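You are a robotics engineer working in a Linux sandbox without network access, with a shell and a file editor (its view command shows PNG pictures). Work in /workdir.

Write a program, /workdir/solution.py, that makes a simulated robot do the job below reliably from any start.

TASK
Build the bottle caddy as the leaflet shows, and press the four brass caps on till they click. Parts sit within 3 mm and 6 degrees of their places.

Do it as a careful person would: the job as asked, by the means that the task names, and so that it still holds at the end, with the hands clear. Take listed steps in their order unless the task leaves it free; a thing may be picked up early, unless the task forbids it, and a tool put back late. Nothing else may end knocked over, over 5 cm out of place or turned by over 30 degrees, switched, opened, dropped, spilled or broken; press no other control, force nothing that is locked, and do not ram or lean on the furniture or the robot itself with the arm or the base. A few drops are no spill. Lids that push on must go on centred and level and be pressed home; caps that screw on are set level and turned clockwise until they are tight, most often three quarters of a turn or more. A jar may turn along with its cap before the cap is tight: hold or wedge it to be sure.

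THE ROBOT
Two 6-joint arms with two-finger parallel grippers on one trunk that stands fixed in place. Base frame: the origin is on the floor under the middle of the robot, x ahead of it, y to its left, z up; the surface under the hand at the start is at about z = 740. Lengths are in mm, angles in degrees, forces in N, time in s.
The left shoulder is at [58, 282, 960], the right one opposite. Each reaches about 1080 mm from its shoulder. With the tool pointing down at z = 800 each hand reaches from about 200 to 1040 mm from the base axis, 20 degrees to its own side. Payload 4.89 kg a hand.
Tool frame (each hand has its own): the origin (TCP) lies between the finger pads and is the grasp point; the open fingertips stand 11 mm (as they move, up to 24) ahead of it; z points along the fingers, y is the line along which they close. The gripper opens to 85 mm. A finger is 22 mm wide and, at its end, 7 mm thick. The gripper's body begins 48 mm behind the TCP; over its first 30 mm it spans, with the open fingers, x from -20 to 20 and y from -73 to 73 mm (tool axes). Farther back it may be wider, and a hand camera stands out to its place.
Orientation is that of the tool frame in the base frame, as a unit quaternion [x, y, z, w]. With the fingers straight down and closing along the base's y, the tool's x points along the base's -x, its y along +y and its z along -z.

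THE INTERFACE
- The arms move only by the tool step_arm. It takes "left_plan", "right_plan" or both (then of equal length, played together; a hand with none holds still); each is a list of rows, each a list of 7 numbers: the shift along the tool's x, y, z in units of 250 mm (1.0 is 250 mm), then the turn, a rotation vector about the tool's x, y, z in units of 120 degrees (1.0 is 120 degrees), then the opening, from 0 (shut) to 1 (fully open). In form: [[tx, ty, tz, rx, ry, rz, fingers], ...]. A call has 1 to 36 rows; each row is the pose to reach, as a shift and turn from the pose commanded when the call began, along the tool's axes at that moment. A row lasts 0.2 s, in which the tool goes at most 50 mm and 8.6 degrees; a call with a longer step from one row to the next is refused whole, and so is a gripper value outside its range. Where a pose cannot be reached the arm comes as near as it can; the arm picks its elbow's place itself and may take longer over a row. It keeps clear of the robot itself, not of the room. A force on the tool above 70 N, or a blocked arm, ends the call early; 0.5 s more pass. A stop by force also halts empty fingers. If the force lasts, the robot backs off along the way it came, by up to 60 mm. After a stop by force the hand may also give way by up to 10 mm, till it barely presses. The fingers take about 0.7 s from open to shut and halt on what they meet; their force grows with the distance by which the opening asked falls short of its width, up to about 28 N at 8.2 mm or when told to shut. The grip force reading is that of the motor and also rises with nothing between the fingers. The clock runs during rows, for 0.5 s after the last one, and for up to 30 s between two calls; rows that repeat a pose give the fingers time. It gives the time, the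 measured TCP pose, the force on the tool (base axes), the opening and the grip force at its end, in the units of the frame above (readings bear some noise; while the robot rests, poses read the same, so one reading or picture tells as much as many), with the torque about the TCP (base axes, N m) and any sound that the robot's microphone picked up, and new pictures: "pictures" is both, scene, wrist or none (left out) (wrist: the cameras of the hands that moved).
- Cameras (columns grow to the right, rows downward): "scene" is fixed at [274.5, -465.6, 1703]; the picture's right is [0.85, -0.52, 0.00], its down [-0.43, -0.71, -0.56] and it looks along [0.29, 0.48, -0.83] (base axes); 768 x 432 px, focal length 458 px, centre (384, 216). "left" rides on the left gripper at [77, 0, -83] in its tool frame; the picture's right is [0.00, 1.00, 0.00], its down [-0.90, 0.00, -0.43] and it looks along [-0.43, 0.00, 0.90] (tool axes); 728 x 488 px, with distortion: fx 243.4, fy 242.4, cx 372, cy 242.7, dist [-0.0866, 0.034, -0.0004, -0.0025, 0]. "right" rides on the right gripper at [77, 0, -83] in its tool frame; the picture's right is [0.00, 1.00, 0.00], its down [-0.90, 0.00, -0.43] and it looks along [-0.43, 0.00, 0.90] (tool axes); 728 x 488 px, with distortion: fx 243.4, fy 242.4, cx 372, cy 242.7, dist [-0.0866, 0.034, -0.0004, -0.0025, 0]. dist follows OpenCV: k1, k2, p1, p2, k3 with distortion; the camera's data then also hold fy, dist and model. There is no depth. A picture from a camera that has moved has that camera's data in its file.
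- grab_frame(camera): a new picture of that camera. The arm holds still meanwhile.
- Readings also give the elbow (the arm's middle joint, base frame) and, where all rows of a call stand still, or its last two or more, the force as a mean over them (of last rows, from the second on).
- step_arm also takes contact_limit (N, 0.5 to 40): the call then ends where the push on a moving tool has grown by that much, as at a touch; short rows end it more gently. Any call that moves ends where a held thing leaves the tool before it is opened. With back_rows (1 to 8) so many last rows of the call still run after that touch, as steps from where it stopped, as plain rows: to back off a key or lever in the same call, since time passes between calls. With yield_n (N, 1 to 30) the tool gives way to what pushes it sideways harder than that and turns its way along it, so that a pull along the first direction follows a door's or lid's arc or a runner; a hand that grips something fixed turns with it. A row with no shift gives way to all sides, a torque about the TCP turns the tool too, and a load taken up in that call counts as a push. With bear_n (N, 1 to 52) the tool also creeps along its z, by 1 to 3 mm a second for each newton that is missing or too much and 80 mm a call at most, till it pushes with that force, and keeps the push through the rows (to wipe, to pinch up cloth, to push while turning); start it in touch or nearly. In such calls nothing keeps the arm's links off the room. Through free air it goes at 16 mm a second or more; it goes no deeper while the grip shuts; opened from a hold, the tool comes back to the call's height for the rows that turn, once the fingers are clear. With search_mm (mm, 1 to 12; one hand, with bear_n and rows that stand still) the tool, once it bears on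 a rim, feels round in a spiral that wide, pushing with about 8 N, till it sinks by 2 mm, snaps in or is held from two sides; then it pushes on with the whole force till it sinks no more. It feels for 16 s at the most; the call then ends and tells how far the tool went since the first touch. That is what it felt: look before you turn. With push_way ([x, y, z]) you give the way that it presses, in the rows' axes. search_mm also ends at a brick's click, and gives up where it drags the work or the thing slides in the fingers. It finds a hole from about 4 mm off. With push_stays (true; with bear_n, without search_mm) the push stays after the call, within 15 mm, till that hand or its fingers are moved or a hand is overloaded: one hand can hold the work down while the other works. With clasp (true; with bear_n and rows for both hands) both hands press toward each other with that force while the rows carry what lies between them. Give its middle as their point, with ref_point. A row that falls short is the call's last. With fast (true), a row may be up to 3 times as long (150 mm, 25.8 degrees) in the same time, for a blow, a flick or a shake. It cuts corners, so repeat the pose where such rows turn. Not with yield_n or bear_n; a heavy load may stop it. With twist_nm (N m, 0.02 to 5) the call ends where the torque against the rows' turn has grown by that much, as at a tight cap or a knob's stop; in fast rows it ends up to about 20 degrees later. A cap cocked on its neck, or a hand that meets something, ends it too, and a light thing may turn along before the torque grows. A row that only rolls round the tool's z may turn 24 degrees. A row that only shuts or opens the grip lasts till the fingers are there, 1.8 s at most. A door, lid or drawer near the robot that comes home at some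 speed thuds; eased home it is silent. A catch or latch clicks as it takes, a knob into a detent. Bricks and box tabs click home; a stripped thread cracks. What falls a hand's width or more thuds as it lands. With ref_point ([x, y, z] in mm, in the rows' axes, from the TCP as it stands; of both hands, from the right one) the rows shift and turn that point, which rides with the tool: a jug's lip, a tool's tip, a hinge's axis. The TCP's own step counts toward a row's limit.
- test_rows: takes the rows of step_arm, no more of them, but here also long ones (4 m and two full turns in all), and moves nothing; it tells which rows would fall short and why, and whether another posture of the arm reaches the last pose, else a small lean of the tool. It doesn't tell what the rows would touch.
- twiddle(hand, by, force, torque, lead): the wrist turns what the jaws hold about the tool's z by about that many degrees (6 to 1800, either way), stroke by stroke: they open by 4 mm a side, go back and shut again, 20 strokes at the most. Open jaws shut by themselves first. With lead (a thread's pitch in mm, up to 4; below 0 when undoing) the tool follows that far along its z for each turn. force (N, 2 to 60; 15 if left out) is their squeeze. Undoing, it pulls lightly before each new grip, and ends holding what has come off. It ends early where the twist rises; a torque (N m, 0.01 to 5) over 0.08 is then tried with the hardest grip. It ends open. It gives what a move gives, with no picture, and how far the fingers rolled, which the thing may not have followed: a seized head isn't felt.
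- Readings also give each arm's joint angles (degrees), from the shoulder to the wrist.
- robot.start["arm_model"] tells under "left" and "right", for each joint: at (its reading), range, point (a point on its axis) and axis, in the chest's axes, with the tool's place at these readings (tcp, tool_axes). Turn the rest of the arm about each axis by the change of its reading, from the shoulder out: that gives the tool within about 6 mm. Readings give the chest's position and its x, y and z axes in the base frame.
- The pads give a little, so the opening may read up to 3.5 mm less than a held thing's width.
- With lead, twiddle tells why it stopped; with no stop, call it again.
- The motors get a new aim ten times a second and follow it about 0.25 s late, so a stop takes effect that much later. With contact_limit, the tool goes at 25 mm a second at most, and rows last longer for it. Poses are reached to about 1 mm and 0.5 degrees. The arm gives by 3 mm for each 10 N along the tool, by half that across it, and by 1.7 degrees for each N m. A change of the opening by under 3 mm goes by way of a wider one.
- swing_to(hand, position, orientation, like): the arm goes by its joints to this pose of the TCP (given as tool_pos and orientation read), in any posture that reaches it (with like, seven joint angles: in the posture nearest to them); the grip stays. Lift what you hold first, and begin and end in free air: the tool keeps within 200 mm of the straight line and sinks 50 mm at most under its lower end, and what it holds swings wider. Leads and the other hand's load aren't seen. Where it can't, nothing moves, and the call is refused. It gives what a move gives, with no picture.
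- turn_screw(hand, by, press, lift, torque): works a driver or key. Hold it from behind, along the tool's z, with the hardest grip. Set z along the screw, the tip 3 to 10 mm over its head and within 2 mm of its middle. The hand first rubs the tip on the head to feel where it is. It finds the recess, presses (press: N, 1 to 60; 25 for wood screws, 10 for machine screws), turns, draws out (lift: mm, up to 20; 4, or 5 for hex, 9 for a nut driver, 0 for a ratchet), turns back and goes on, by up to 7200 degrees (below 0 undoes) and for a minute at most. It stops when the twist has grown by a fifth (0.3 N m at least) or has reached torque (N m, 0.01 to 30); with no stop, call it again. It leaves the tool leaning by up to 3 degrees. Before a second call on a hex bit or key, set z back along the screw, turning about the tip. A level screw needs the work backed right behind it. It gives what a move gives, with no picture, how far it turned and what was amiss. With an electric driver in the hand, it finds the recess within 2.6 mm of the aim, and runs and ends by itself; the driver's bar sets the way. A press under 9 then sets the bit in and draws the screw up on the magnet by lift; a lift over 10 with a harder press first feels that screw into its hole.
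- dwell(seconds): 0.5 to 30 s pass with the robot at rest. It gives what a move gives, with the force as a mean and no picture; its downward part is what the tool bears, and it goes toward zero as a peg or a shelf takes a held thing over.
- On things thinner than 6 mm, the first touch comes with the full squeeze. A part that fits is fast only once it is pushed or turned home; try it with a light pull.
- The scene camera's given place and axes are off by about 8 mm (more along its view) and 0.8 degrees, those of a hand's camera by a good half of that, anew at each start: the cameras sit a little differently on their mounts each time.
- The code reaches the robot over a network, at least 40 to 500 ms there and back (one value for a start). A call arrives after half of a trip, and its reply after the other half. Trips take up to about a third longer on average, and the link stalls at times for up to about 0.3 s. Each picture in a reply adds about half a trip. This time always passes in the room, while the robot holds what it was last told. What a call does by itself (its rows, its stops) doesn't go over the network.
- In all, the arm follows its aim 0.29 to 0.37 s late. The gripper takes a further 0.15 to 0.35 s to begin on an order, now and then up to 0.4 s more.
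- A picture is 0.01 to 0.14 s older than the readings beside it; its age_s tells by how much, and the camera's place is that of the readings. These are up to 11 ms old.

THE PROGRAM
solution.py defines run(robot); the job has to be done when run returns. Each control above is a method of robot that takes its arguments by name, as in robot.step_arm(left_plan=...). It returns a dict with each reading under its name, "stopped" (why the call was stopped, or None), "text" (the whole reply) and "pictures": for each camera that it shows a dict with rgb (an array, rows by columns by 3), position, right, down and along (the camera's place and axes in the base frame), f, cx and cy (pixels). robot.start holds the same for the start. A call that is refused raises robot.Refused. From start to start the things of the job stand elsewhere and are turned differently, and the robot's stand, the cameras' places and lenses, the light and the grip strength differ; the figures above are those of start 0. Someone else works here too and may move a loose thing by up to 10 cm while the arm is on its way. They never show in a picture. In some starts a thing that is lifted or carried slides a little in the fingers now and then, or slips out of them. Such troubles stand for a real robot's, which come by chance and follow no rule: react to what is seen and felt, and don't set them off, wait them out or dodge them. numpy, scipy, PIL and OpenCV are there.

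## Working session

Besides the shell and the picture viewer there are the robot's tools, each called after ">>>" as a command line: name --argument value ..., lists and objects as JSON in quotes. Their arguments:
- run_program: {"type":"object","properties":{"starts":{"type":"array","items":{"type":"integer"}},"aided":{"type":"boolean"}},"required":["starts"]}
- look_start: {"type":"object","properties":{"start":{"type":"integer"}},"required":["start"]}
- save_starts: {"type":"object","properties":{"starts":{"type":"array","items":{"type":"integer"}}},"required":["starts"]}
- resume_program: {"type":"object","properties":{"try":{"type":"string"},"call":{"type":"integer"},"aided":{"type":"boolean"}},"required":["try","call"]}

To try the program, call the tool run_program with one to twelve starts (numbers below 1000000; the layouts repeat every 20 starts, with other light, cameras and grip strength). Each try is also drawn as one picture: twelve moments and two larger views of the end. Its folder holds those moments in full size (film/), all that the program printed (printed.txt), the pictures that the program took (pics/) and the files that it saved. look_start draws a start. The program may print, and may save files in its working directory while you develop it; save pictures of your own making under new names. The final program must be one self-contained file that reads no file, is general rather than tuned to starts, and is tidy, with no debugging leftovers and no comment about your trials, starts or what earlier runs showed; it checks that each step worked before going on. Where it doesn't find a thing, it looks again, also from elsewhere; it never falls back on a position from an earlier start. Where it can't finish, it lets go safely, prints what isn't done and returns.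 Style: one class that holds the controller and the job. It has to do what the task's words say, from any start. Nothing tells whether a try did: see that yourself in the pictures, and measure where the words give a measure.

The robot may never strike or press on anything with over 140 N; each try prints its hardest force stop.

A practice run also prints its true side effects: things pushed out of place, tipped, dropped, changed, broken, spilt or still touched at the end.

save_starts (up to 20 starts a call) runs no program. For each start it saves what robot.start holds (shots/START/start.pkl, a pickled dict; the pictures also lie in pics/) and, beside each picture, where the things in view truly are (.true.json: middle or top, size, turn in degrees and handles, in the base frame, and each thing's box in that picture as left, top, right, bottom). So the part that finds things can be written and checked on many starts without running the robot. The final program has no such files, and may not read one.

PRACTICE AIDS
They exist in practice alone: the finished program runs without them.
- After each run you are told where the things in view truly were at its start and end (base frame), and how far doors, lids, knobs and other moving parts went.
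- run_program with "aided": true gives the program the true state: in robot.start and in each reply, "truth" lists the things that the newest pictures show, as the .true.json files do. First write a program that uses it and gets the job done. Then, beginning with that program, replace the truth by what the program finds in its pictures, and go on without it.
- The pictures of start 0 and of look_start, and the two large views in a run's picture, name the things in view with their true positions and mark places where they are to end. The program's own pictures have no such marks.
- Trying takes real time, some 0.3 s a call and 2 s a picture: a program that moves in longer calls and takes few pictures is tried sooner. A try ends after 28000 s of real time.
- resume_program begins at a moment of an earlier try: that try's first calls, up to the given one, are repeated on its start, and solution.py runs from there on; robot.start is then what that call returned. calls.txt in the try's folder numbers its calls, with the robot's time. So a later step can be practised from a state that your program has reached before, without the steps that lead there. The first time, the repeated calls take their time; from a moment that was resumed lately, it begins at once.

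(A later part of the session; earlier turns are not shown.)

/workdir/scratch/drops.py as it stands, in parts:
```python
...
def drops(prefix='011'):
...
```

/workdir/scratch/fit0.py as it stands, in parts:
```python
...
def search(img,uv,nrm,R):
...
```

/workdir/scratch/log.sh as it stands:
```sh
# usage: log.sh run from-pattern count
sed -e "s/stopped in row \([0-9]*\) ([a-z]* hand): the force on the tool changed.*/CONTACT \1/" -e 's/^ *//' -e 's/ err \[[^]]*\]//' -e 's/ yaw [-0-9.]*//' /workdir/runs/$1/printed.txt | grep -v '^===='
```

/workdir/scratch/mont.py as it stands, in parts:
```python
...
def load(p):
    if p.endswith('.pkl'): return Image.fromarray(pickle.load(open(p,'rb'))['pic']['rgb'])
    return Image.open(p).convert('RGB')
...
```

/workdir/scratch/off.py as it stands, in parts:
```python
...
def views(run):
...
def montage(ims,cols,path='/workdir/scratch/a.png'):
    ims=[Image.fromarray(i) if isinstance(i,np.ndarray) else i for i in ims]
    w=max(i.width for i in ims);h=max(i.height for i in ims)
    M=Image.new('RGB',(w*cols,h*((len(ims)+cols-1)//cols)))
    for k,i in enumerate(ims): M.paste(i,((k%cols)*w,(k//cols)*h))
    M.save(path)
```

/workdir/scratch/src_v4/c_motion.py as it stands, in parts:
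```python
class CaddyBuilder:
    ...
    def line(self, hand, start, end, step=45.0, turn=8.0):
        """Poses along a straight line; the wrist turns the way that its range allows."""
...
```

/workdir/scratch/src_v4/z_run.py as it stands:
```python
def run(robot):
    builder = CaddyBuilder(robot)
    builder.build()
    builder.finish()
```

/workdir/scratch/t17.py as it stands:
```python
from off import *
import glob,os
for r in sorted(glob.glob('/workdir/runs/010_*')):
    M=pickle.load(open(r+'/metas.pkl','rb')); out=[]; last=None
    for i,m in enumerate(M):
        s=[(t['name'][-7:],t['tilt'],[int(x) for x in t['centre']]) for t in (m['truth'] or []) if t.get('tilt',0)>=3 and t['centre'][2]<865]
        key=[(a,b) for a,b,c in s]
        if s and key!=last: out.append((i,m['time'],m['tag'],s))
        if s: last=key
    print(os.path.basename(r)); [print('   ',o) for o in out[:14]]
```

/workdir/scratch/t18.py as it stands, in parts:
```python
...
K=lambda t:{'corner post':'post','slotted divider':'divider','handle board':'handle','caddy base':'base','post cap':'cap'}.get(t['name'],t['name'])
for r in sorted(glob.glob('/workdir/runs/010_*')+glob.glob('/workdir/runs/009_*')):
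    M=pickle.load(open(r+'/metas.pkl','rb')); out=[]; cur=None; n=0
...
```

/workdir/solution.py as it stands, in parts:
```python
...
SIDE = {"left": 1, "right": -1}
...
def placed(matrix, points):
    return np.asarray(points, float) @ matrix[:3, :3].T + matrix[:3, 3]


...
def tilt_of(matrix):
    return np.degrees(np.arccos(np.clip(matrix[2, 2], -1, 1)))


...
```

```bash
cd /workdir && cat > scratch/t20.py <<'E'
from off import *
import solution as S, collections
SH={'left':np.array([60,420,960.]),'right':np.array([60,-420,960.])}
def ik(hand,T):
    W=S.placed(T,(0,0,-242))-SH[hand]; x,y,_=W
    h=np.arctan2(y,x)+S.SIDE[hand]*np.arcsin(min(1,134/np.hypot(x,y)))
    n=np.array([-np.sin(h),np.cos(h),0]); f=np.array([np.cos(h),np.sin(h),0]); z=T[:3,2]
    link=np.cross(z,n); link/=np.linalg.norm(link)
    P=W-100*link; r,hh=P@f,P[2]; d=np.hypot(r,hh)
    j6=np.degrees(np.arctan2(np.cross(link,-T[:3,0])@-z,link@-T[:3,0]))
    j5=np.degrees(np.arccos(z@n))
    c=np.clip((d*d-426**2-392**2)/(2*426*392),-1,1); j3=np.degrees(np.arccos(c))
    j2=90-np.degrees(np.arctan2(hh,r))-np.degrees(np.arctan2(392*np.sin(np.radians(j3)),426+392*c))
    j4=j2+j3-90+np.degrees(np.arctan2(link[2],link@f))+90
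    return np.degrees(h),j2,j3,j4,j5,j6,d
if __name__=='__main__':
  rows=collections.defaultdict(list)
  for f in sorted(glob.glob('../runs/011_*/reach.pkl')):
    for hand,T,L,aims,r in pickle.load(open(f,'rb')):
        m=re.search(r'row ([\d, ]+) \(row \d+: (.*?); short by (\S+) mm and (\S+)',r['text']); k=(hand,m[2][:32] if m else 'ok')
        rows[k].append((ik(hand,T),ik(hand,aims[hand])[5],[ik(hand,x)[5] for x in L],T[:3,3],S.tilt_of(T@S.DOWN),m and m.groups(),r['text'][-50:]))
  for k,R in rows.items():
    print(k,len(R))
    A=np.array([r[0] for r in R]); print('  min',A.min(0),'\n  max',A.max(0))
    if 'ok' not in k[1] and ('other' not in k[1] or k[0]=='left'):
        for r in R[:12]: print('     ',np.round(r[0]),round(r[1]),np.round(r[2]),np.round(r[3]),round(r[4]),r[5][0],r[5][2:])
E
cd scratch && python3 t20.py
```

```text
('left', 'ok') 236
  min [ -70.14  -36.78   17.54   29.83   25.09 -104.61  178.13] 
  max [ 67.5   86.71 155.29 229.66 154.99 177.05 808.46]
('right', 'ok') 218
  min [ -98.27  -64.66   18.8    16.28   25.02 -165.37  156.68] 
  max [ 70.08  73.63 158.43 227.03 153.25 174.26 807.03]
('left', 'joint 6 at its end (1 is at the ') 208
  min [ -75.9   -43.71    0.     18.47   25.04 -174.4   162.52] 
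  max [  52.62   96.18  157.57  215.1   154.67  179.43 1125.72]
      [ -49.   48.   87.  164.   54. -127.  593.] 142 [ 100.   60.   24.   -6.  -35.  -74. -127.] [ 573. -160.  845.] 45 5, 6, 7 ('20.0', '134.0')
      [ -44.   48.   64.  128.  132. -103.  695.] 142 [ 109.   80.   50.   14.  -26.  -62. -103.] [ 443. -372.  964.] 45 5, 6, 7 ('38.0', '151.0')
      [  10.   29.   73.   63.   65. -100.  658.] 142 [  97.   48.   -0.  -42.  -73. -100.] [ 588.  484. 1016.] 45 5, 6 ('20.0', '118.0')
      [ -27.   96.    0.  105.  155. -147.  840.] 142 [ 107.   77.   49.   15.  -29.  -67.  -96. -147.] [ 745. -327.  783.] 65 5, 6, 7, 8 ('31.0', '146.0')
      [-37.  24.  95. 119.  90. -52. 552.] 142 [102.  64.  26. -12. -52.] [469. -58. 916.] 0 5 ('22.0', '130.0')
      [-72.  32.  99. 186.  47. -80. 532.] 142 [108.  79.  57.  38.  17. -25. -80.] [ 314. -259. 1045.] 65 5, 6, 7 ('38.0', '167.0')
      [-28.  86.   0.  42. 101. -99. 879.] 142 [110.  76.  41.   4. -35. -72. -99.] [ 664. -112.  778.] 45 6, 7 ('19.0', '130.0')
      [ -51.   56.   83.  204.   89. -121.  615.] 142 [ 106.   74.   48.   26.    1.  -41.  -93. -121.] [ 506. -342.  893.] 65 5, 6, 7, 8 ('32.0', '159.0')
      [-56.  36.  56.  92.  90. -43. 724.] 142 [105.  69.  34.  -4. -43.] [ 366. -271. 1049.] 0 4, 5 ('57.0', '176.0')
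      [ -0.  26. 120. 151.  70. -62. 408.] 142 [ 96.  55.  18. -19. -62.] [582. 366. 794.] 20 5 ('16.0', '113.0')
      [-36.  51.  99. 182.  56. -62. 529.] 142 [105.  72.  46.  19. -16. -62.] [643.   4. 770.] 45 5, 6 ('17.0', '149.0')
      [ -37.   59.   58.  162.   82. -108.  715.] 142 [ 104.   70.   41.   12.  -23.  -69. -108.] [ 766. -227.  896.] 45 5, 6, 7 ('29.0', '146.0')
('left', 'the arm would meet the other arm') 18
  min [-74.8   36.44   0.    83.2   26.36 -42.8  534.61] 
  max [-55.99  88.71  98.49 173.37 103.74 168.25 918.11]
      [-59.  80.   0.  83.  70.  61. 822.] 142 [124. 106.  85.  61.] [ 494. -396.  889.] 20 4 ('22.0', '5.0')
      [-67.  60.  56. 164.  39.  88. 721.] 142 [140. 134. 118.  88.] [ 467. -385.  972.] 65 4 ('62.0', '12.0')
      [-67.  36.  98. 133.  45. 168. 535.] 139 [156. 168.] [ 341. -139.  851.] 45 2 ('21.0', '3.0')
      [-62.  53.  36.  89.  90. 126. 778.] 137 [139. 126.] [ 336. -377.  978.] 0 2 ('3.0', '0.0')
      [-62.  86.   0.  86.  90.  12. 918.] 137 [113.  83.  49.  12.] [ 419. -540.  780.] 0 4 ('139.0', '33.0')
      [-65.  75.  34. 173.  81. 134. 783.] 142 [148. 143. 134.] [ 406. -568.  933.] 65 3 ('36.0', '4.0')
      [-70.  58.  55. 120.  45.  94. 726.] 142 [134. 125. 113.  94.] [ 385. -358.  877.] 45 4 ('64.0', '15.0')
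      [-67.  80.  30. 152.  35.  43. 791.] 142 [131. 119. 106.  84.  43.] [ 495. -433.  869.] 65 5 ('80.0', '23.0')
      [-67.  86.   0.  90.  45.  89. 852.] 142 [133. 123. 110.  89.] [ 476. -448.  854.] 45 4 ('142.0', '29.0')
      [-65.  83.   0. 103.  49. 149. 870.] 142 [154. 149.] [ 516. -494.  932.] 45 2 ('101.0', '9.0')
      [-75.  75.  27. 156.  46.  80. 796.] 141 [139. 130. 110.  80.] [ 354. -531.  967.] 65 3, 4 ('58.0', '11.0')
      [-72.  79.  27. 170.  76. 140. 795.] 143 [151. 149. 140.] [ 317. -599.  920.] 65 3 ('194.0', '19.0')
('right', 'the arm would meet the other arm') 265
  min [  27.17   10.42    0.     11.81   25.08 -176.67  428.28] 
  max [  79.3    92.24  117.02  210.36  155.    176.68 1195.15]
('left', 'joint 3 at its end (1 is at the ') 76
  min [ -75.7    45.85    0.     16.02   25.   -114.91  690.03] 
  max [ -21.78   97.62   65.03  179.85  150.15  170.2  1236.02]
      [-65.  84.   0.  48.  61. 138. 829.] 142 [140. 139. 138.] [ 371. -298.  821.] 45 3 ('12.0', '2.0')
      [-54.  77.   0.  21. 131.  32. 993.] 142 [121.  97.  65.  32.] [ 336. -459.  993.] 65 4 ('116.0', '26.0')
      [-67.  70.  15. 116.  55. -82. 811.] 142 [109.  78.  51.  27.   1. -35. -82.] [ 453. -476. 1015.] 45 4, 5, 6, 7 ('5.0', '2.0')
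      [-59.  82.   0. 103.  49. 169. 903.] 142 [164. 169.] [ 626. -468.  953.] 45 2 ('96.0', '6.0')
      [-63.  70.  45. 155.  34. -95. 757.] 142 [106.  73.  45.  24.   4. -28. -95.] [ 542. -367.  907.] 65 4, 5, 6, 7 ('22.0', '11.0')
      [ -68.   82.    0.   17.   83.   -7. 1236.] 142 [117.  88.  57.  27.   6.  -7.] [ 350. -594.  935.] 65 4, 5, 6 ('45.0', '12.0')
      [ -43.   76.    0.   65.   73.  -39. 1003.] 145 [106.  67.  32.  -3. -39.] [ 767. -330.  965.] 20 3, 4, 5 ('38.0', '20.0')
      [ -59.   80.    0.   45.   59.  112. 1032.] 145 [131. 120. 112.] [ 557. -423.  918.] 45 2, 3 ('64.0', '14.0')
      [ -68.   83.    0.   39.   80.    9. 1075.] 145 [115.  83.  53.  28.   9.] [ 335. -517.  850.] 45 4, 5 ('111.0', '35.0')
      [-60.  98.   0. 152.  47. 102. 876.] 145 [142. 129. 102.] [ 622. -490.  823.] 65 3 ('69.0', '11.0')
      [-58.  75.   0.  84.  72.  48. 912.] 145 [122. 100.  76.  48.] [ 547. -475.  990.] 20 3, 4 ('51.0', '13.0')
      [ -49.   56.   64.  165.   81. -108.  694.] 145 [ 106.   71.   41.   13.  -23.  -69. -108.] [ 599. -346.  896.] 45 5, 6, 7 ('55.0', '318.0')
('right', "the arm would meet the robot's b") 8
  min [ -52.32  -46.21   73.33   68.8    36.13 -170.69   80.42] 
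  max [ 65.86 126.82 169.77 346.94 154.27 111.05 656.47]
      [ 38.  31. 108. 152. 154. 111. 480.] 37 [ 45.  52.  61.  75. 111.] [ 579. -115.  951.] 65 5 ('34.0', '12.0')
      [ -30.   30.  140.  126.   36. -171.  280.] 37 [  57.   83.  116.  153. -171.] [ 443. -261.  771.] 65 3, 4, 5 ('17.0', '7.0')
      [  27.   61.  163.  272.  141. -153.  128.] 37 [  12.   -7.  -23.  -69. -153.] [ 336. -341.  854.] 65 3, 4, 5 ('5.0', '3.0')
      [-52. -46. 148.  69.  57. -58. 230.] 37 [ -2. -30. -49. -58.] [ 301. -298.  952.] 45 4 ('21.0', '10.0')
      [-28. 127. 155. 347.  94. -40. 179.] 37 [ 28.  48. -40.] [ 303. -430.  775.] 65 2, 3 ('65.0', '20.0')
      [-51. -15. 170. 167.  74.  17.  80.] 37 [26. 17.] [ 344. -452.  811.] 20 2 ('53.0', '7.0')
      [  18.   58.  137.  251.  131. -136.  303.] 37 [   9.  -17.  -54. -104. -136.] [ 512. -301.  785.] 65 4, 5 ('55.0', '24.0')
      [ 66.  69.  73. 207.  97.  71. 656.] 37 [25. 24. 47. 71.] [332. 441. 790.] 65 4 ('106.0', '17.0')
('left', "the arm would meet the robot's b") 4
  min [ -47.39    0.44  138.13  113.25   29.24 -139.98  235.09] 
  max [ 72.58  26.48 146.93 138.74 149.83  20.4  293.98]
      [-47.  26. 141. 138.  29.  20. 272.] 142 [101.  70.  51.  38.  20.] [320. 252. 806.] 65 5 ('30.0', '172.0')
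      [  54.   24.  138.  113.  140. -140.  294.] 137 [ 105.   74.   35.  -12.  -77. -140.] [461. 427. 799.] 65 4, 5, 6 ('6.0', '4.0')
      [ 73.  15. 147. 129. 150. -51. 235.] 137 [107.  68.  17. -51.] [462. 556. 843.] 65 3, 4 ('67.0', '19.0')
      [-43.   0. 146. 139.  45. -15. 243.] 138 [ 94.  60.  35.  13. -15.] [301. 241. 876.] 45 5 ('19.0', '148.0')
('left', 'the arm is stretched') 1
  min [-25.95  82.31   0.    39.45  74.71 124.74 903.  ] 
  max [-25.95  82.31   0.    39.45  74.71 124.74 903.  ]
      [-26.  82.   0.  39.  75. 125. 903.] 145 [130. 125.] [757.   3. 842.] 45 2 ('45.0', '16.0')
('right', 'joint 6 at its end (1 is at the ') 8
  min [ -31.94  -36.61   71.35   88.64   46.91 -167.26  253.29] 
  max [ 58.22  38.67 144.23 224.7  133.7  175.05 664.8 ]
      [  58.   20.  123.  205.  114. -166.  391.] 37 [  54.   66.   76.   91.  115.  158. -166.] [ 357.  130. 1036.] 65 6, 7 ('7.0', '21.0')
      [  4.  13. 136. 155.  71. 175. 310.] 37 [ 60.  86. 113. 144. 175.] [ 466. -176.  826.] 20 5 ('3.0', '9.0')
      [ 17.  32.  77. 112.  70. 165. 642.] 37 [ 54.  76. 103. 132. 165.] [674.  -2. 969.] 20 5 ('8.0', '19.0')
      [ 47.  39.  72. 111.  90. 158. 662.] 37 [ 55.  74.  97. 125. 158.] [462. 208. 913.] 0 5 ('13.0', '26.0')
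      [ 55.  26. 107. 121. 134. 157. 487.] 37 [ 63.  83.  99. 114. 131. 157.] [395.  -2. 884.] 45 5, 6 ('14.0', '48.0')
      [ -31.  -37.  144.  108.   90. -167.  253.] 37 [ -14.  -65. -116. -167.] [ 317. -417.  941.] 0 4 ('3.0', '17.0')
      [ -32.   32.   71.   89.   47. -162.  665.] 37 [ -14.  -60.  -96. -125. -162.] [ 777. -514. 1037.] 45 5 ('3.0', '17.0')
      [ 44.  28. 135. 225. 114. 169. 318.] 37 [ 51.  62.  75.  96. 134. 169.] [440.  -7. 950.] 65 6 ('5.0', '15.0')
('right', 'joint 3 at its end (1 is at the ') 20
  min [  15.34   67.17    0.     22.47   27.87 -176.25  822.26] 
  max [  62.08   86.3     0.     86.3   141.12  138.15 1312.91]
      [  48.   85.    0.   85.   90. -176. 1099.] 37 [ -57. -123. -176.] [760. 557. 818.] 0 3 ('317.0', '35.0')
      [ 35.  82.   0.  82.  90. -45. 876.] 37 [ -6. -31. -45.] [780. 241. 836.] 0 3 ('69.0', '1.0')
      [ 37.  76.   0.  56.  87. -92. 931.] 37 [-24. -65. -92.] [703. 250. 919.] 20 3 ('124.0', '9.0')
      [ 44.  86.   0.  86.  90. -45. 937.] 37 [ -9. -33. -45.] [716. 391. 778.] 0 3 ('135.0', '0.0')
      [ 27.  84.   0.  47.  62.  37. 904.] 37 [25. 26. 37.] [702. 191. 829.] 45 3 ('83.0', '7.0')
      [ 35.  82.   0.  82.  90. -50. 822.] 37 [ -6. -33. -50.] [733. 214. 829.] 0 3 ('5.0', '0.0')
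      [ 50.  80.   0.  23. 129.  86. 996.] 37 [46. 57. 69. 79. 86.] [637. 242. 940.] 65 4, 5 ('64.0', '14.0')
      [ 41.  77.   0.  29. 141. -15. 978.] 37 [  8.  -5. -15.] [ 782.  134. 1003.] 65 3 ('176.0', '19.0')
      [ 35.  80.   0.  80.  90.  53. 885.] 37 [27. 35. 53.] [780. 246. 870.] 0 3 ('78.0', '8.0')
      [ 34.  78.   0.  78.  90.  26. 877.] 37 [18. 17. 26.] [781. 224. 901.] 0 3 ('70.0', '5.0')
      [  25.   84.    0.   26.   52.   47. 1041.] 37 [25. 30. 47.] [780. 231. 887.] 65 3 ('200.0', '19.0')
      [ 34.  85.   0.  47.  64. 126. 919.] 37 [ 49.  68.  96. 126.] [637. 262. 810.] 45 4 ('77.0', '15.0')
```

```bash
cd /workdir/scratch && sed -i "s#runs/010_\*'#runs/'+sys.argv[1]+'_*'#" t17.py && python3 t17.py 011 | cut -c1-170 | grep -v drop; sh log.sh 011_start67 | tail -12 | cut -c1-200; sh log.sh 011_start60 | grep -B8 -A6 'not reached \[0.3' | cut -c1-170; cat t18.py
```

```text
011_start60
011_start61
011_start62
011_start63
011_start64
011_start65
011_start66
011_start67
011_start69
011_start72
011_start75
011_start78
r 585.3 20 [540.6 -236.0 973.0] d [0.8 -0.5 0.6] F [0.7 -0.7 -0.4] T [0.02 0.02 0.02] w 84.8    
view 81 right
!! 585.3 drop truth [485.0, -100.0, 760.0] 81.0 12 [740.0, 779.0]
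r 589.3 14 [421.2 -520.4 1050.6] d [1.2 -0.4 0.6] F [-0.6 0.8 -0.7] T [-0.02 0.01 -0.01] w 84.8    
l 591.6 7 [608.6 414.2 1059.5] d [-0.9 -2.9 0.6] F [-0.7 -0.3 0.2] T [-0.01 0.02 -0.02] w 85.3    
l 593.9 2 [608.6 414.3 1059.6] d [-0.9 -2.8 0.7] F [-0.0 -0.0 0.1] T [0.00 0.00 0.00] w 23.7    
view 82 left
measure handle 10 d [-0.5 -0.1 -0.1 -0.1 -0.0 0.1] n 169 sup 0.49 [0.95 0.95 0.29 1.00]  
l 595.8 3 [609.2 415.4 1005.1] d [-0.8 -1.8 1.2] F [0.0 -0.1 -0.1] T [-0.02 -0.01 0.01] w 23.7    
view 83 left
measure handle 10 d [-0.8 -0.0 -0.2 0.0 -0.0 -0.0] n 324 sup 0.38 [0.92 0.90 0.18 0.98] UNSEEN 
!! 595.8 carry failed handle it is not where it was
view 62 right
truth of load in tool axes [0.4 0.0 0.5] tilt 0 own tilt 0.3 
measure base 1 d [0.0 0.2 0.0 0.0 -0.0 -0.0] n 956 sup 0.81 [0.81 0.81 0.67 0.95]  
r 475.9 8 [482.8 151.4 875.3] d [-1.1 -1.4 3.0] F [-0.3 0.2 -0.7] T [-0.01 0.02 -0.01] w 24.3    
view 63 right
truth of load in tool axes [0.3 -0.4 0.3] tilt 0 own tilt 0.2 
measure base 1 d [-0.0 -0.1 0.0 0.0 -0.0 -0.0] n 1538 sup 0.73 [0.73 0.60 0.62 0.88]  
l 480.9 15 [320.9 245.9 1039.2] d [0.3 -0.5 91.8] F [0.2 0.1 0.1] T [0.02 -0.01 0.01] w 39.9  the pose was not reached  
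!! 480.9 post not reached [0.3 -0.5 91.8] [0.2 0.1 0.1]
l 485.9 21 [646.8 246.4 949.6] d [2.5 0.0 2.2] F [0.8 0.2 -0.3] T [0.00 -0.01 0.00] w 39.9    
l 487.6 2 [646.9 246.4 949.5] d [2.6 0.0 2.1] F [-0.0 -0.1 0.0] T [0.01 0.02 -0.03] w 85.1    
view 64 left
grip d [0.3 0.0 -0.6 -0.0 -0.0 -0.0] n 121 sup 0.94 [0.94 0.94 0.95 0.96]
truth of load in tool axes [0.2 0.5 0.3] tilt 0 own tilt 0.3 after update
INSERT post
from off import *
import glob,os
import solution as S
K=lambda t:{'corner post':'post','slotted divider':'divider','handle board':'handle','caddy base':'base','post cap':'cap'}.get(t['name'],t['name'])
for r in sorted(glob.glob('/workdir/runs/010_*')+glob.glob('/workdir/runs/009_*')):
    M=pickle.load(open(r+'/metas.pkl','rb')); out=[]; cur=None; n=0
    for i,m in enumerate(M):
        held=[(j,t) for j,t in enumerate(m['things']) if t[2] is not None]
        if not held: cur=None; continue
        j,(kind,P,G,seat)=held[0]
        if cur is None or cur[0]!=j: cur=(j,G,np.zeros(3),0); n+=1
        tool=P@np.linalg.inv(G); P0=tool@cur[1]; f=S.SHAPES[kind]
        c=S.placed(P0,(f.skin.min(0)+f.skin.max(0))/2)
        T=sorted((t for t in m['truth'] or [] if K(t)==kind),key=lambda t:S.length(c-t['centre']))
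        if T and S.length(c-T[0]['centre'])<45:
            e=tool[:3,:3].T@(T[0]['centre']-c); tl=T[0]['tilt']-S.tilt_of(P0)
            if S.length(e-cur[2])>2.8 or abs(tl-cur[3])>2.2:
                out.append('%s#%d t%.0f %s %.0f°'%(kind,n,m['time'],e.round(0),tl)); cur=(j,cur[1],e,tl)
    print(os.path.basename(r),n,'; '.join(out[:12]))
```

```bash
cd /workdir/scratch && python3 t18.py | cut -c1-260; grep -l slipped ../runs/*/printed.txt; for r in ../runs/010_start46 ../runs/010_start50 ../runs/010_start51 ../runs/011_start78; do echo $r; grep -B7 'TROUBLE it slipped' $r/printed.txt | cut -c1-150; done
```

```text
009_start21 1 
009_start29 21 long side#10 t580 [ 0.  1. -2.] 3°
009_start33 6 divider#5 t278 [ 2. -0. -1.] 3°
009_start38 20 post#6 t406 [-0. -0.  5.] -0°; long side#8 t496 [-6.  0.  4.] 5°
010_start41 20 long side#8 t539 [4. 1. 1.] 3°; long side#8 t562 [8. 0. 2.] -2°; long side#8 t684 [ 6.  0. -0.] -1°; short rail#15 t1050 [0. 0. 3.] 5°; short rail#15 t1074 [-1. -0.  3.] -4°
010_start43 7 
010_start45 9 divider#2 t218 [ 0.  0. -7.] -0°; divider#3 t261 [-1. -0. 18.] 1°; post#8 t508 [-0.  1. 12.] 2°; post#8 t524 [-0.  0. 11.] -1°
010_start46 12 post#6 t408 [-0. -0.  6.] -0°; short side#10 t625 [0. 0. 5.] 0°; short side#10 t628 [ 0. -0.  9.] 0°; handle#12 t729 [ 0. -1.  3.] -0°
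010_start47 20 long rail#13 t820 [-0.  0. -2.] 5°; long rail#13 t844 [ 1. -0. -4.] -5°; long rail#13 t854 [ 0.  0. -3.] -8°
010_start48 20 
010_start50 0 
010_start51 11 long side#7 t546 [ 1. -0.  6.] 1°
010_start52 21 divider#2 t275 [-1. -0.  3.] -0°; short side#10 t739 [0. 0. 5.] -0°; handle#12 t922 [ 1. -0. 27.] -0°; handle#12 t971 [-2.  0. 26.] 2°; handle#12 t1011 [ 1.  0. 26.] -0°
010_start54 7 
010_start56 12 short side#10 t663 [ 1.  0. -0.] -3°; short side#11 t818 [ 1.  0. -1.] -3°; short side#11 t879 [ 1.  0. -1.] -5°; short side#12 t987 [-0. -0.  0.] -2°; short side#12 t1074 [ 1.  0. -1.] -6°; short side#12 t1138 [ 2.  0. -1.] -9°; short side#12 t
010_start57 20 post#6 t483 [-0. -0. -0.] 3°
../runs/009_start21/printed.txt
../runs/009_start33/printed.txt
../runs/010_start46/printed.txt
../runs/010_start50/printed.txt
../runs/010_start51/printed.txt
../runs/011_start78/printed.txt
../runs/010_start46
    r 768.1 2 [564.6 -404.4 795.9] yaw -1.5 d [1.4 -1.4 0.3] F [0.4 0.4 -0.9] T [0.03 -0.01 0.04] w 38.2    
    r 769.2 2 [563.8 -403.9 796.3] yaw -1.4 d [1.3 -1.7 0.8] F [-0.2 0.4 -0.6] T [0.01 0.03 0.02] w 38.2    
    r 771.3 2 [563.3 -403.1 767.3] yaw -1.5 d [0.8 -0.9 1.8] F [-0.3 -0.5 -0.8] T [0.00 -0.01 0.02] w 38.2    5
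    r 772.9 2 [563.2 -403.1 767.3] yaw -1.4 d [0.7 -0.9 1.8] F [-0.1 0.1 0.1] T [-0.03 0.03 -0.02] w 24.1    
    r 774.4 4 [563.9 -402.7 801.4] yaw -1.5 d [1.4 -0.5 0.9] F [0.5 1.0 -0.8] T [0.01 0.01 -0.01] w 24.1    
!! 774.4 long rail heard thud 777.5
!! 774.4 long rail stopped stopped in row 13 (right hand): the held thing left the tool; the commanded pose is now the measured one [419.6 518.6 1048.
!! 777.5 long rail TROUBLE it slipped out of the fingers
../runs/010_start50
    l 178.1 3 [557.9 294.5 886.1] yaw -0.2 d [-1.8 -0.7 2.2] F [-0.6 -1.2 -0.1] T [0.00 0.00 0.00] w 20.1    
  view 26 left
  measure divider 4 d [0.4 0.0 -1.3 -0.6 0.4 -0.0] n 259 sup 0.98 [0.98 1.00 0.85 0.99]  
    l 180.6 2 [557.8 295.5 859.6] yaw -0.2 d [-1.5 0.4 2.0] F [-0.6 -0.7 0.3] T [-0.05 0.02 0.00] w 20.1    
    l 182.0 2 [558.6 295.1 858.2] yaw -0.2 d [-1.4 0.2 1.6] F [-0.4 0.6 0.0] T [0.00 0.01 0.02] w 20.1    
    l 184.5 2 [557.3 293.8 828.0] yaw -0.2 d [-2.7 -1.1 1.4] F [-0.9 0.2 -0.5] T [0.01 -0.04 -0.02] w 20.1    5
    l 186.4 2 [557.3 294.1 828.1] yaw 0.2 d [-2.7 -0.8 1.5] F [-0.1 1.4 -0.1] T [0.13 0.04 -0.06] w 6.2    
!! 188.2 divider TROUBLE it slipped out of the fingers
../runs/010_start51
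    l 782.5 3 [611.3 415.4 997.4] yaw -0.1 d [0.9 -1.7 0.5] F [-0.4 1.2 0.0] T [0.01 -0.01 0.01] w 22.8    
  view 121 left
  measure handle 10 d [-0.2 -0.0 -0.2 0.1 -0.1 -0.0] n 296 sup 0.71 [0.94 0.91 0.51 0.98]  
    l 784.0 2 [610.6 416.0 972.8] yaw -0.1 d [0.0 -1.1 1.1] F [0.1 -0.7 0.7] T [0.00 -0.01 0.00] w 22.8    
    l 785.2 2 [611.2 416.6 971.9] yaw -0.1 d [0.6 -1.1 0.7] F [-0.3 0.6 0.1] T [-0.02 0.00 0.03] w 22.8    
    l 787.4 2 [611.6 416.5 943.0] yaw -0.1 d [1.0 -1.2 1.8] F [-0.7 -0.2 -0.5] T [0.00 0.00 0.00] w 22.8    5
    l 789.0 2 [611.6 416.5 943.0] yaw -0.1 d [1.0 -1.2 1.8] F [0.1 -0.1 -0.0] T [-0.07 -0.01 0.04] w 9.0    
!! 790.5 handle TROUBLE it slipped out of the fingers
../runs/011_start78
    l 153.8 3 [510.5 245.0 880.3] yaw -0.1 d [1.0 -0.3 -0.5] F [0.3 -0.9 0.0] T [-0.02 0.00 0.03] w 19.7    
  view 27 left
  measure divider 4 d [-0.1 0.0 -0.3 -0.0 -0.0 0.0] n 252 sup 0.82 [0.97 0.96 0.62 0.99]  
    l 155.2 2 [509.5 244.6 854.4] yaw -0.1 d [-0.1 -0.7 -1.2] F [0.1 -0.6 -1.1] T [-0.02 0.00 -0.06] w 19.7    
    l 157.8 2 [509.1 245.3 812.1] yaw -0.1 d [-0.5 -0.0 -0.5] F [0.1 0.6 0.0] T [0.00 0.00 0.01] w 19.7    5
    l 159.5 2 [509.1 245.3 812.1] yaw -0.1 d [-0.5 -0.0 -0.5] F [-0.1 -0.1 0.1] T [0.00 0.00 0.00] w 5.7    
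    l 161.0 4 [509.0 245.7 847.6] yaw -0.1 d [-0.6 0.4 -0.0] F [0.1 -0.3 -1.2] T [-0.03 0.01 0.04] w 5.7    
!! 165.0 divider TROUBLE it slipped out of the fingers
```

```bash
cd /workdir/scratch && cat > t21.py <<'E'
from drops import *
D=drops()
for i,d in enumerate(D): print(i,d.run[-2:],d.kind,d.number,len(d.views),d.start,d.end,[(t[0].tolist(),t[1],t[2]) for t in d.truth])
d=D[int(sys.argv[1])]
ims=[]
for v in d.views[:6]:
    im=v.rgb.copy(); rgb=v.rgb.astype(np.float32)
    for ch,col in ((cv2.cvtColor(v.rgb,cv2.COLOR_RGB2GRAY),(0,255,0)),(np.clip(128+1.5*(rgb[...,0]-rgb[...,2]),0,255).astype(np.uint8),(255,0,255))):
        L=cv2.createLineSegmentDetector(cv2.LSD_REFINE_STD,0.8,0.6,1.0).detect(ch)[0][:,0]
        L=L[np.hypot(*(L[:,:2]-L[:,2:]).T)>10]; print(len(L),end=' ')
        for l in L: cv2.line(im,tuple(np.rint(l[:2]).astype(int)),tuple(np.rint(l[2:]).astype(int)),col,1)
    ims.append(im)
montage(ims,2)
E
python3 t21.py 5
```

```text
0 60 cap 19 8 [ 499. -364.  774.] [561. -59. 970.] []
1 60 long rail 16 8 [ 650. -383.  774.] [570. 244. 974.] [([652.0, -384.0, 748.0], -150.0, 0.0)]
2 60 handle 10 8 [610. 518. 785.] [ 631.   30. 1089.] [([787.0, 73.0, 820.0], 117.0, 120.0)]
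3 61 cap 21 8 [ 774. -246.  775.] [501. 121. 972.] []
4 61 long rail 15 8 [ 710. -458.  774.] [ 619. -178.  974.] [([642.0, -208.0, 768.0], -3.0, 0.0)]
5 61 long side 8 8 [609. 343. 784.] [ 624. -179.  998.] [([560.0, -64.0, 790.0], -85.0, 50.0)]
6 62 cap 22 8 [ 365. -100.  775.] [452. -79. 971.] []
7 62 long rail 16 8 [ 691. -345.  774.] [664.  66. 969.] [([691.0, -345.0, 748.0], 179.0, 0.0)]
8 62 short side 6 8 [559. 368. 786.] [536. 279. 994.] [([527.0, 239.0, 783.0], -5.0, 18.0)]
9 63 cap 21 8 [383. -89. 777.] [ 602. -192.  968.] []
10 63 long rail 15 8 [ 583. -386.  772.] [ 700. -105.  967.] [([580.0, -384.0, 748.0], 3.0, 0.0)]
11 63 post 13 8 [ 590. -198.  793.] [698.  88. 922.] [([718.0, 185.0, 752.0], -40.0, 90.0)]
12 63 short side 6 8 [561. 267. 784.] [ 472. -116.  997.] [([390.0, 14.0, 743.0], -109.0, 90.0)]
13 64 cap 20 8 [327.  27. 775.] [616. 321. 971.] []
14 64 post 14 8 [ 551. -101.  796.] [504.  48. 919.] [([554.0, 6.0, 752.0], 116.0, 90.0)]
15 64 divider 4 8 [461. 296. 783.] [551. 150. 894.] [([459.0, 260.0, 767.0], 18.0, 67.0)]
16 65 cap 20 8 [435.  25. 775.] [511. 206. 972.] []
17 65 long rail 16 8 [ 596. -317.  774.] [461.  -8. 970.] [([459.0, 21.0, 748.0], -58.0, 0.0)]
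18 66 cap 19 8 [ 368. -461.  775.] [ 652. -109.  970.] []
19 66 long rail 16 8 [ 578. -403.  775.] [ 537. -164.  970.] [([576.0, -389.0, 748.0], 8.0, 180.0)]
20 66 post 14 8 [ 600. -200.  794.] [597.  18. 918.] [([597.0, 18.0, 824.0], 117.0, 0.0)]
21 66 short side 6 8 [510. 269. 784.] [ 318. -100.  994.] [([224.0, 14.0, 782.0], -180.0, 124.0)]
22 67 cap 19 8 [439. -83. 775.] [456. 159. 972.] []
23 67 long rail 15 8 [ 619. -402.  773.] [461. -34. 973.] [([485.0, -100.0, 760.0], 81.0, 12.0)]
24 69 cap 20 8 [ 415. -294.  775.] [ 681. -192.  971.] []
25 69 short rail 18 8 [ 615. -309.  773.] [569. 180. 963.] [([611.0, -311.0, 748.0], 2.0, 0.0)]
26 69 post 12 8 [ 530. -199.  795.] [ 592. -124.  919.] [([399.0, -199.0, 761.0], 90.0, 104.0), ([486.0, -152.0, 752.0], -100.0, 90.0)]
27 69 divider 4 8 [560. 197. 784.] [601. -37. 893.] [([557.0, 213.0, 801.0], 0.0, 31.0)]
28 72 cap 20 8 [ 537. -156.  777.] [378. 174. 971.] []
29 72 short rail 17 8 [ 672. -396.  773.] [724. 148. 964.] [([681.0, -377.0, 748.0], 139.0, 180.0)]
30 72 post 12 8 [579. -49. 795.] [450. 216. 917.] [([471.0, 172.0, 824.0], -129.0, 0.0)]
31 72 divider 4 8 [610. 345. 785.] [592. 206. 892.] [([605.0, 298.0, 770.0], -4.0, 99.0)]
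32 75 cap 21 8 [ 671. -225.  774.] [460. 246. 970.] []
33 75 long rail 16 8 [ 685. -432.  774.] [592. -52. 972.] [([657.0, -294.0, 761.0], -155.0, 10.0)]
34 75 post 13 8 [ 541. -150.  794.] [518. -28. 919.] [([574.0, -93.0, 758.0], 53.0, 83.0)]
35 75 short side 6 8 [510. 319. 785.] [620. 196. 996.] [([709.0, 170.0, 800.0], -174.0, 90.0)]
611 328 532 325 529 246 518 277 509 316 640 377 
```

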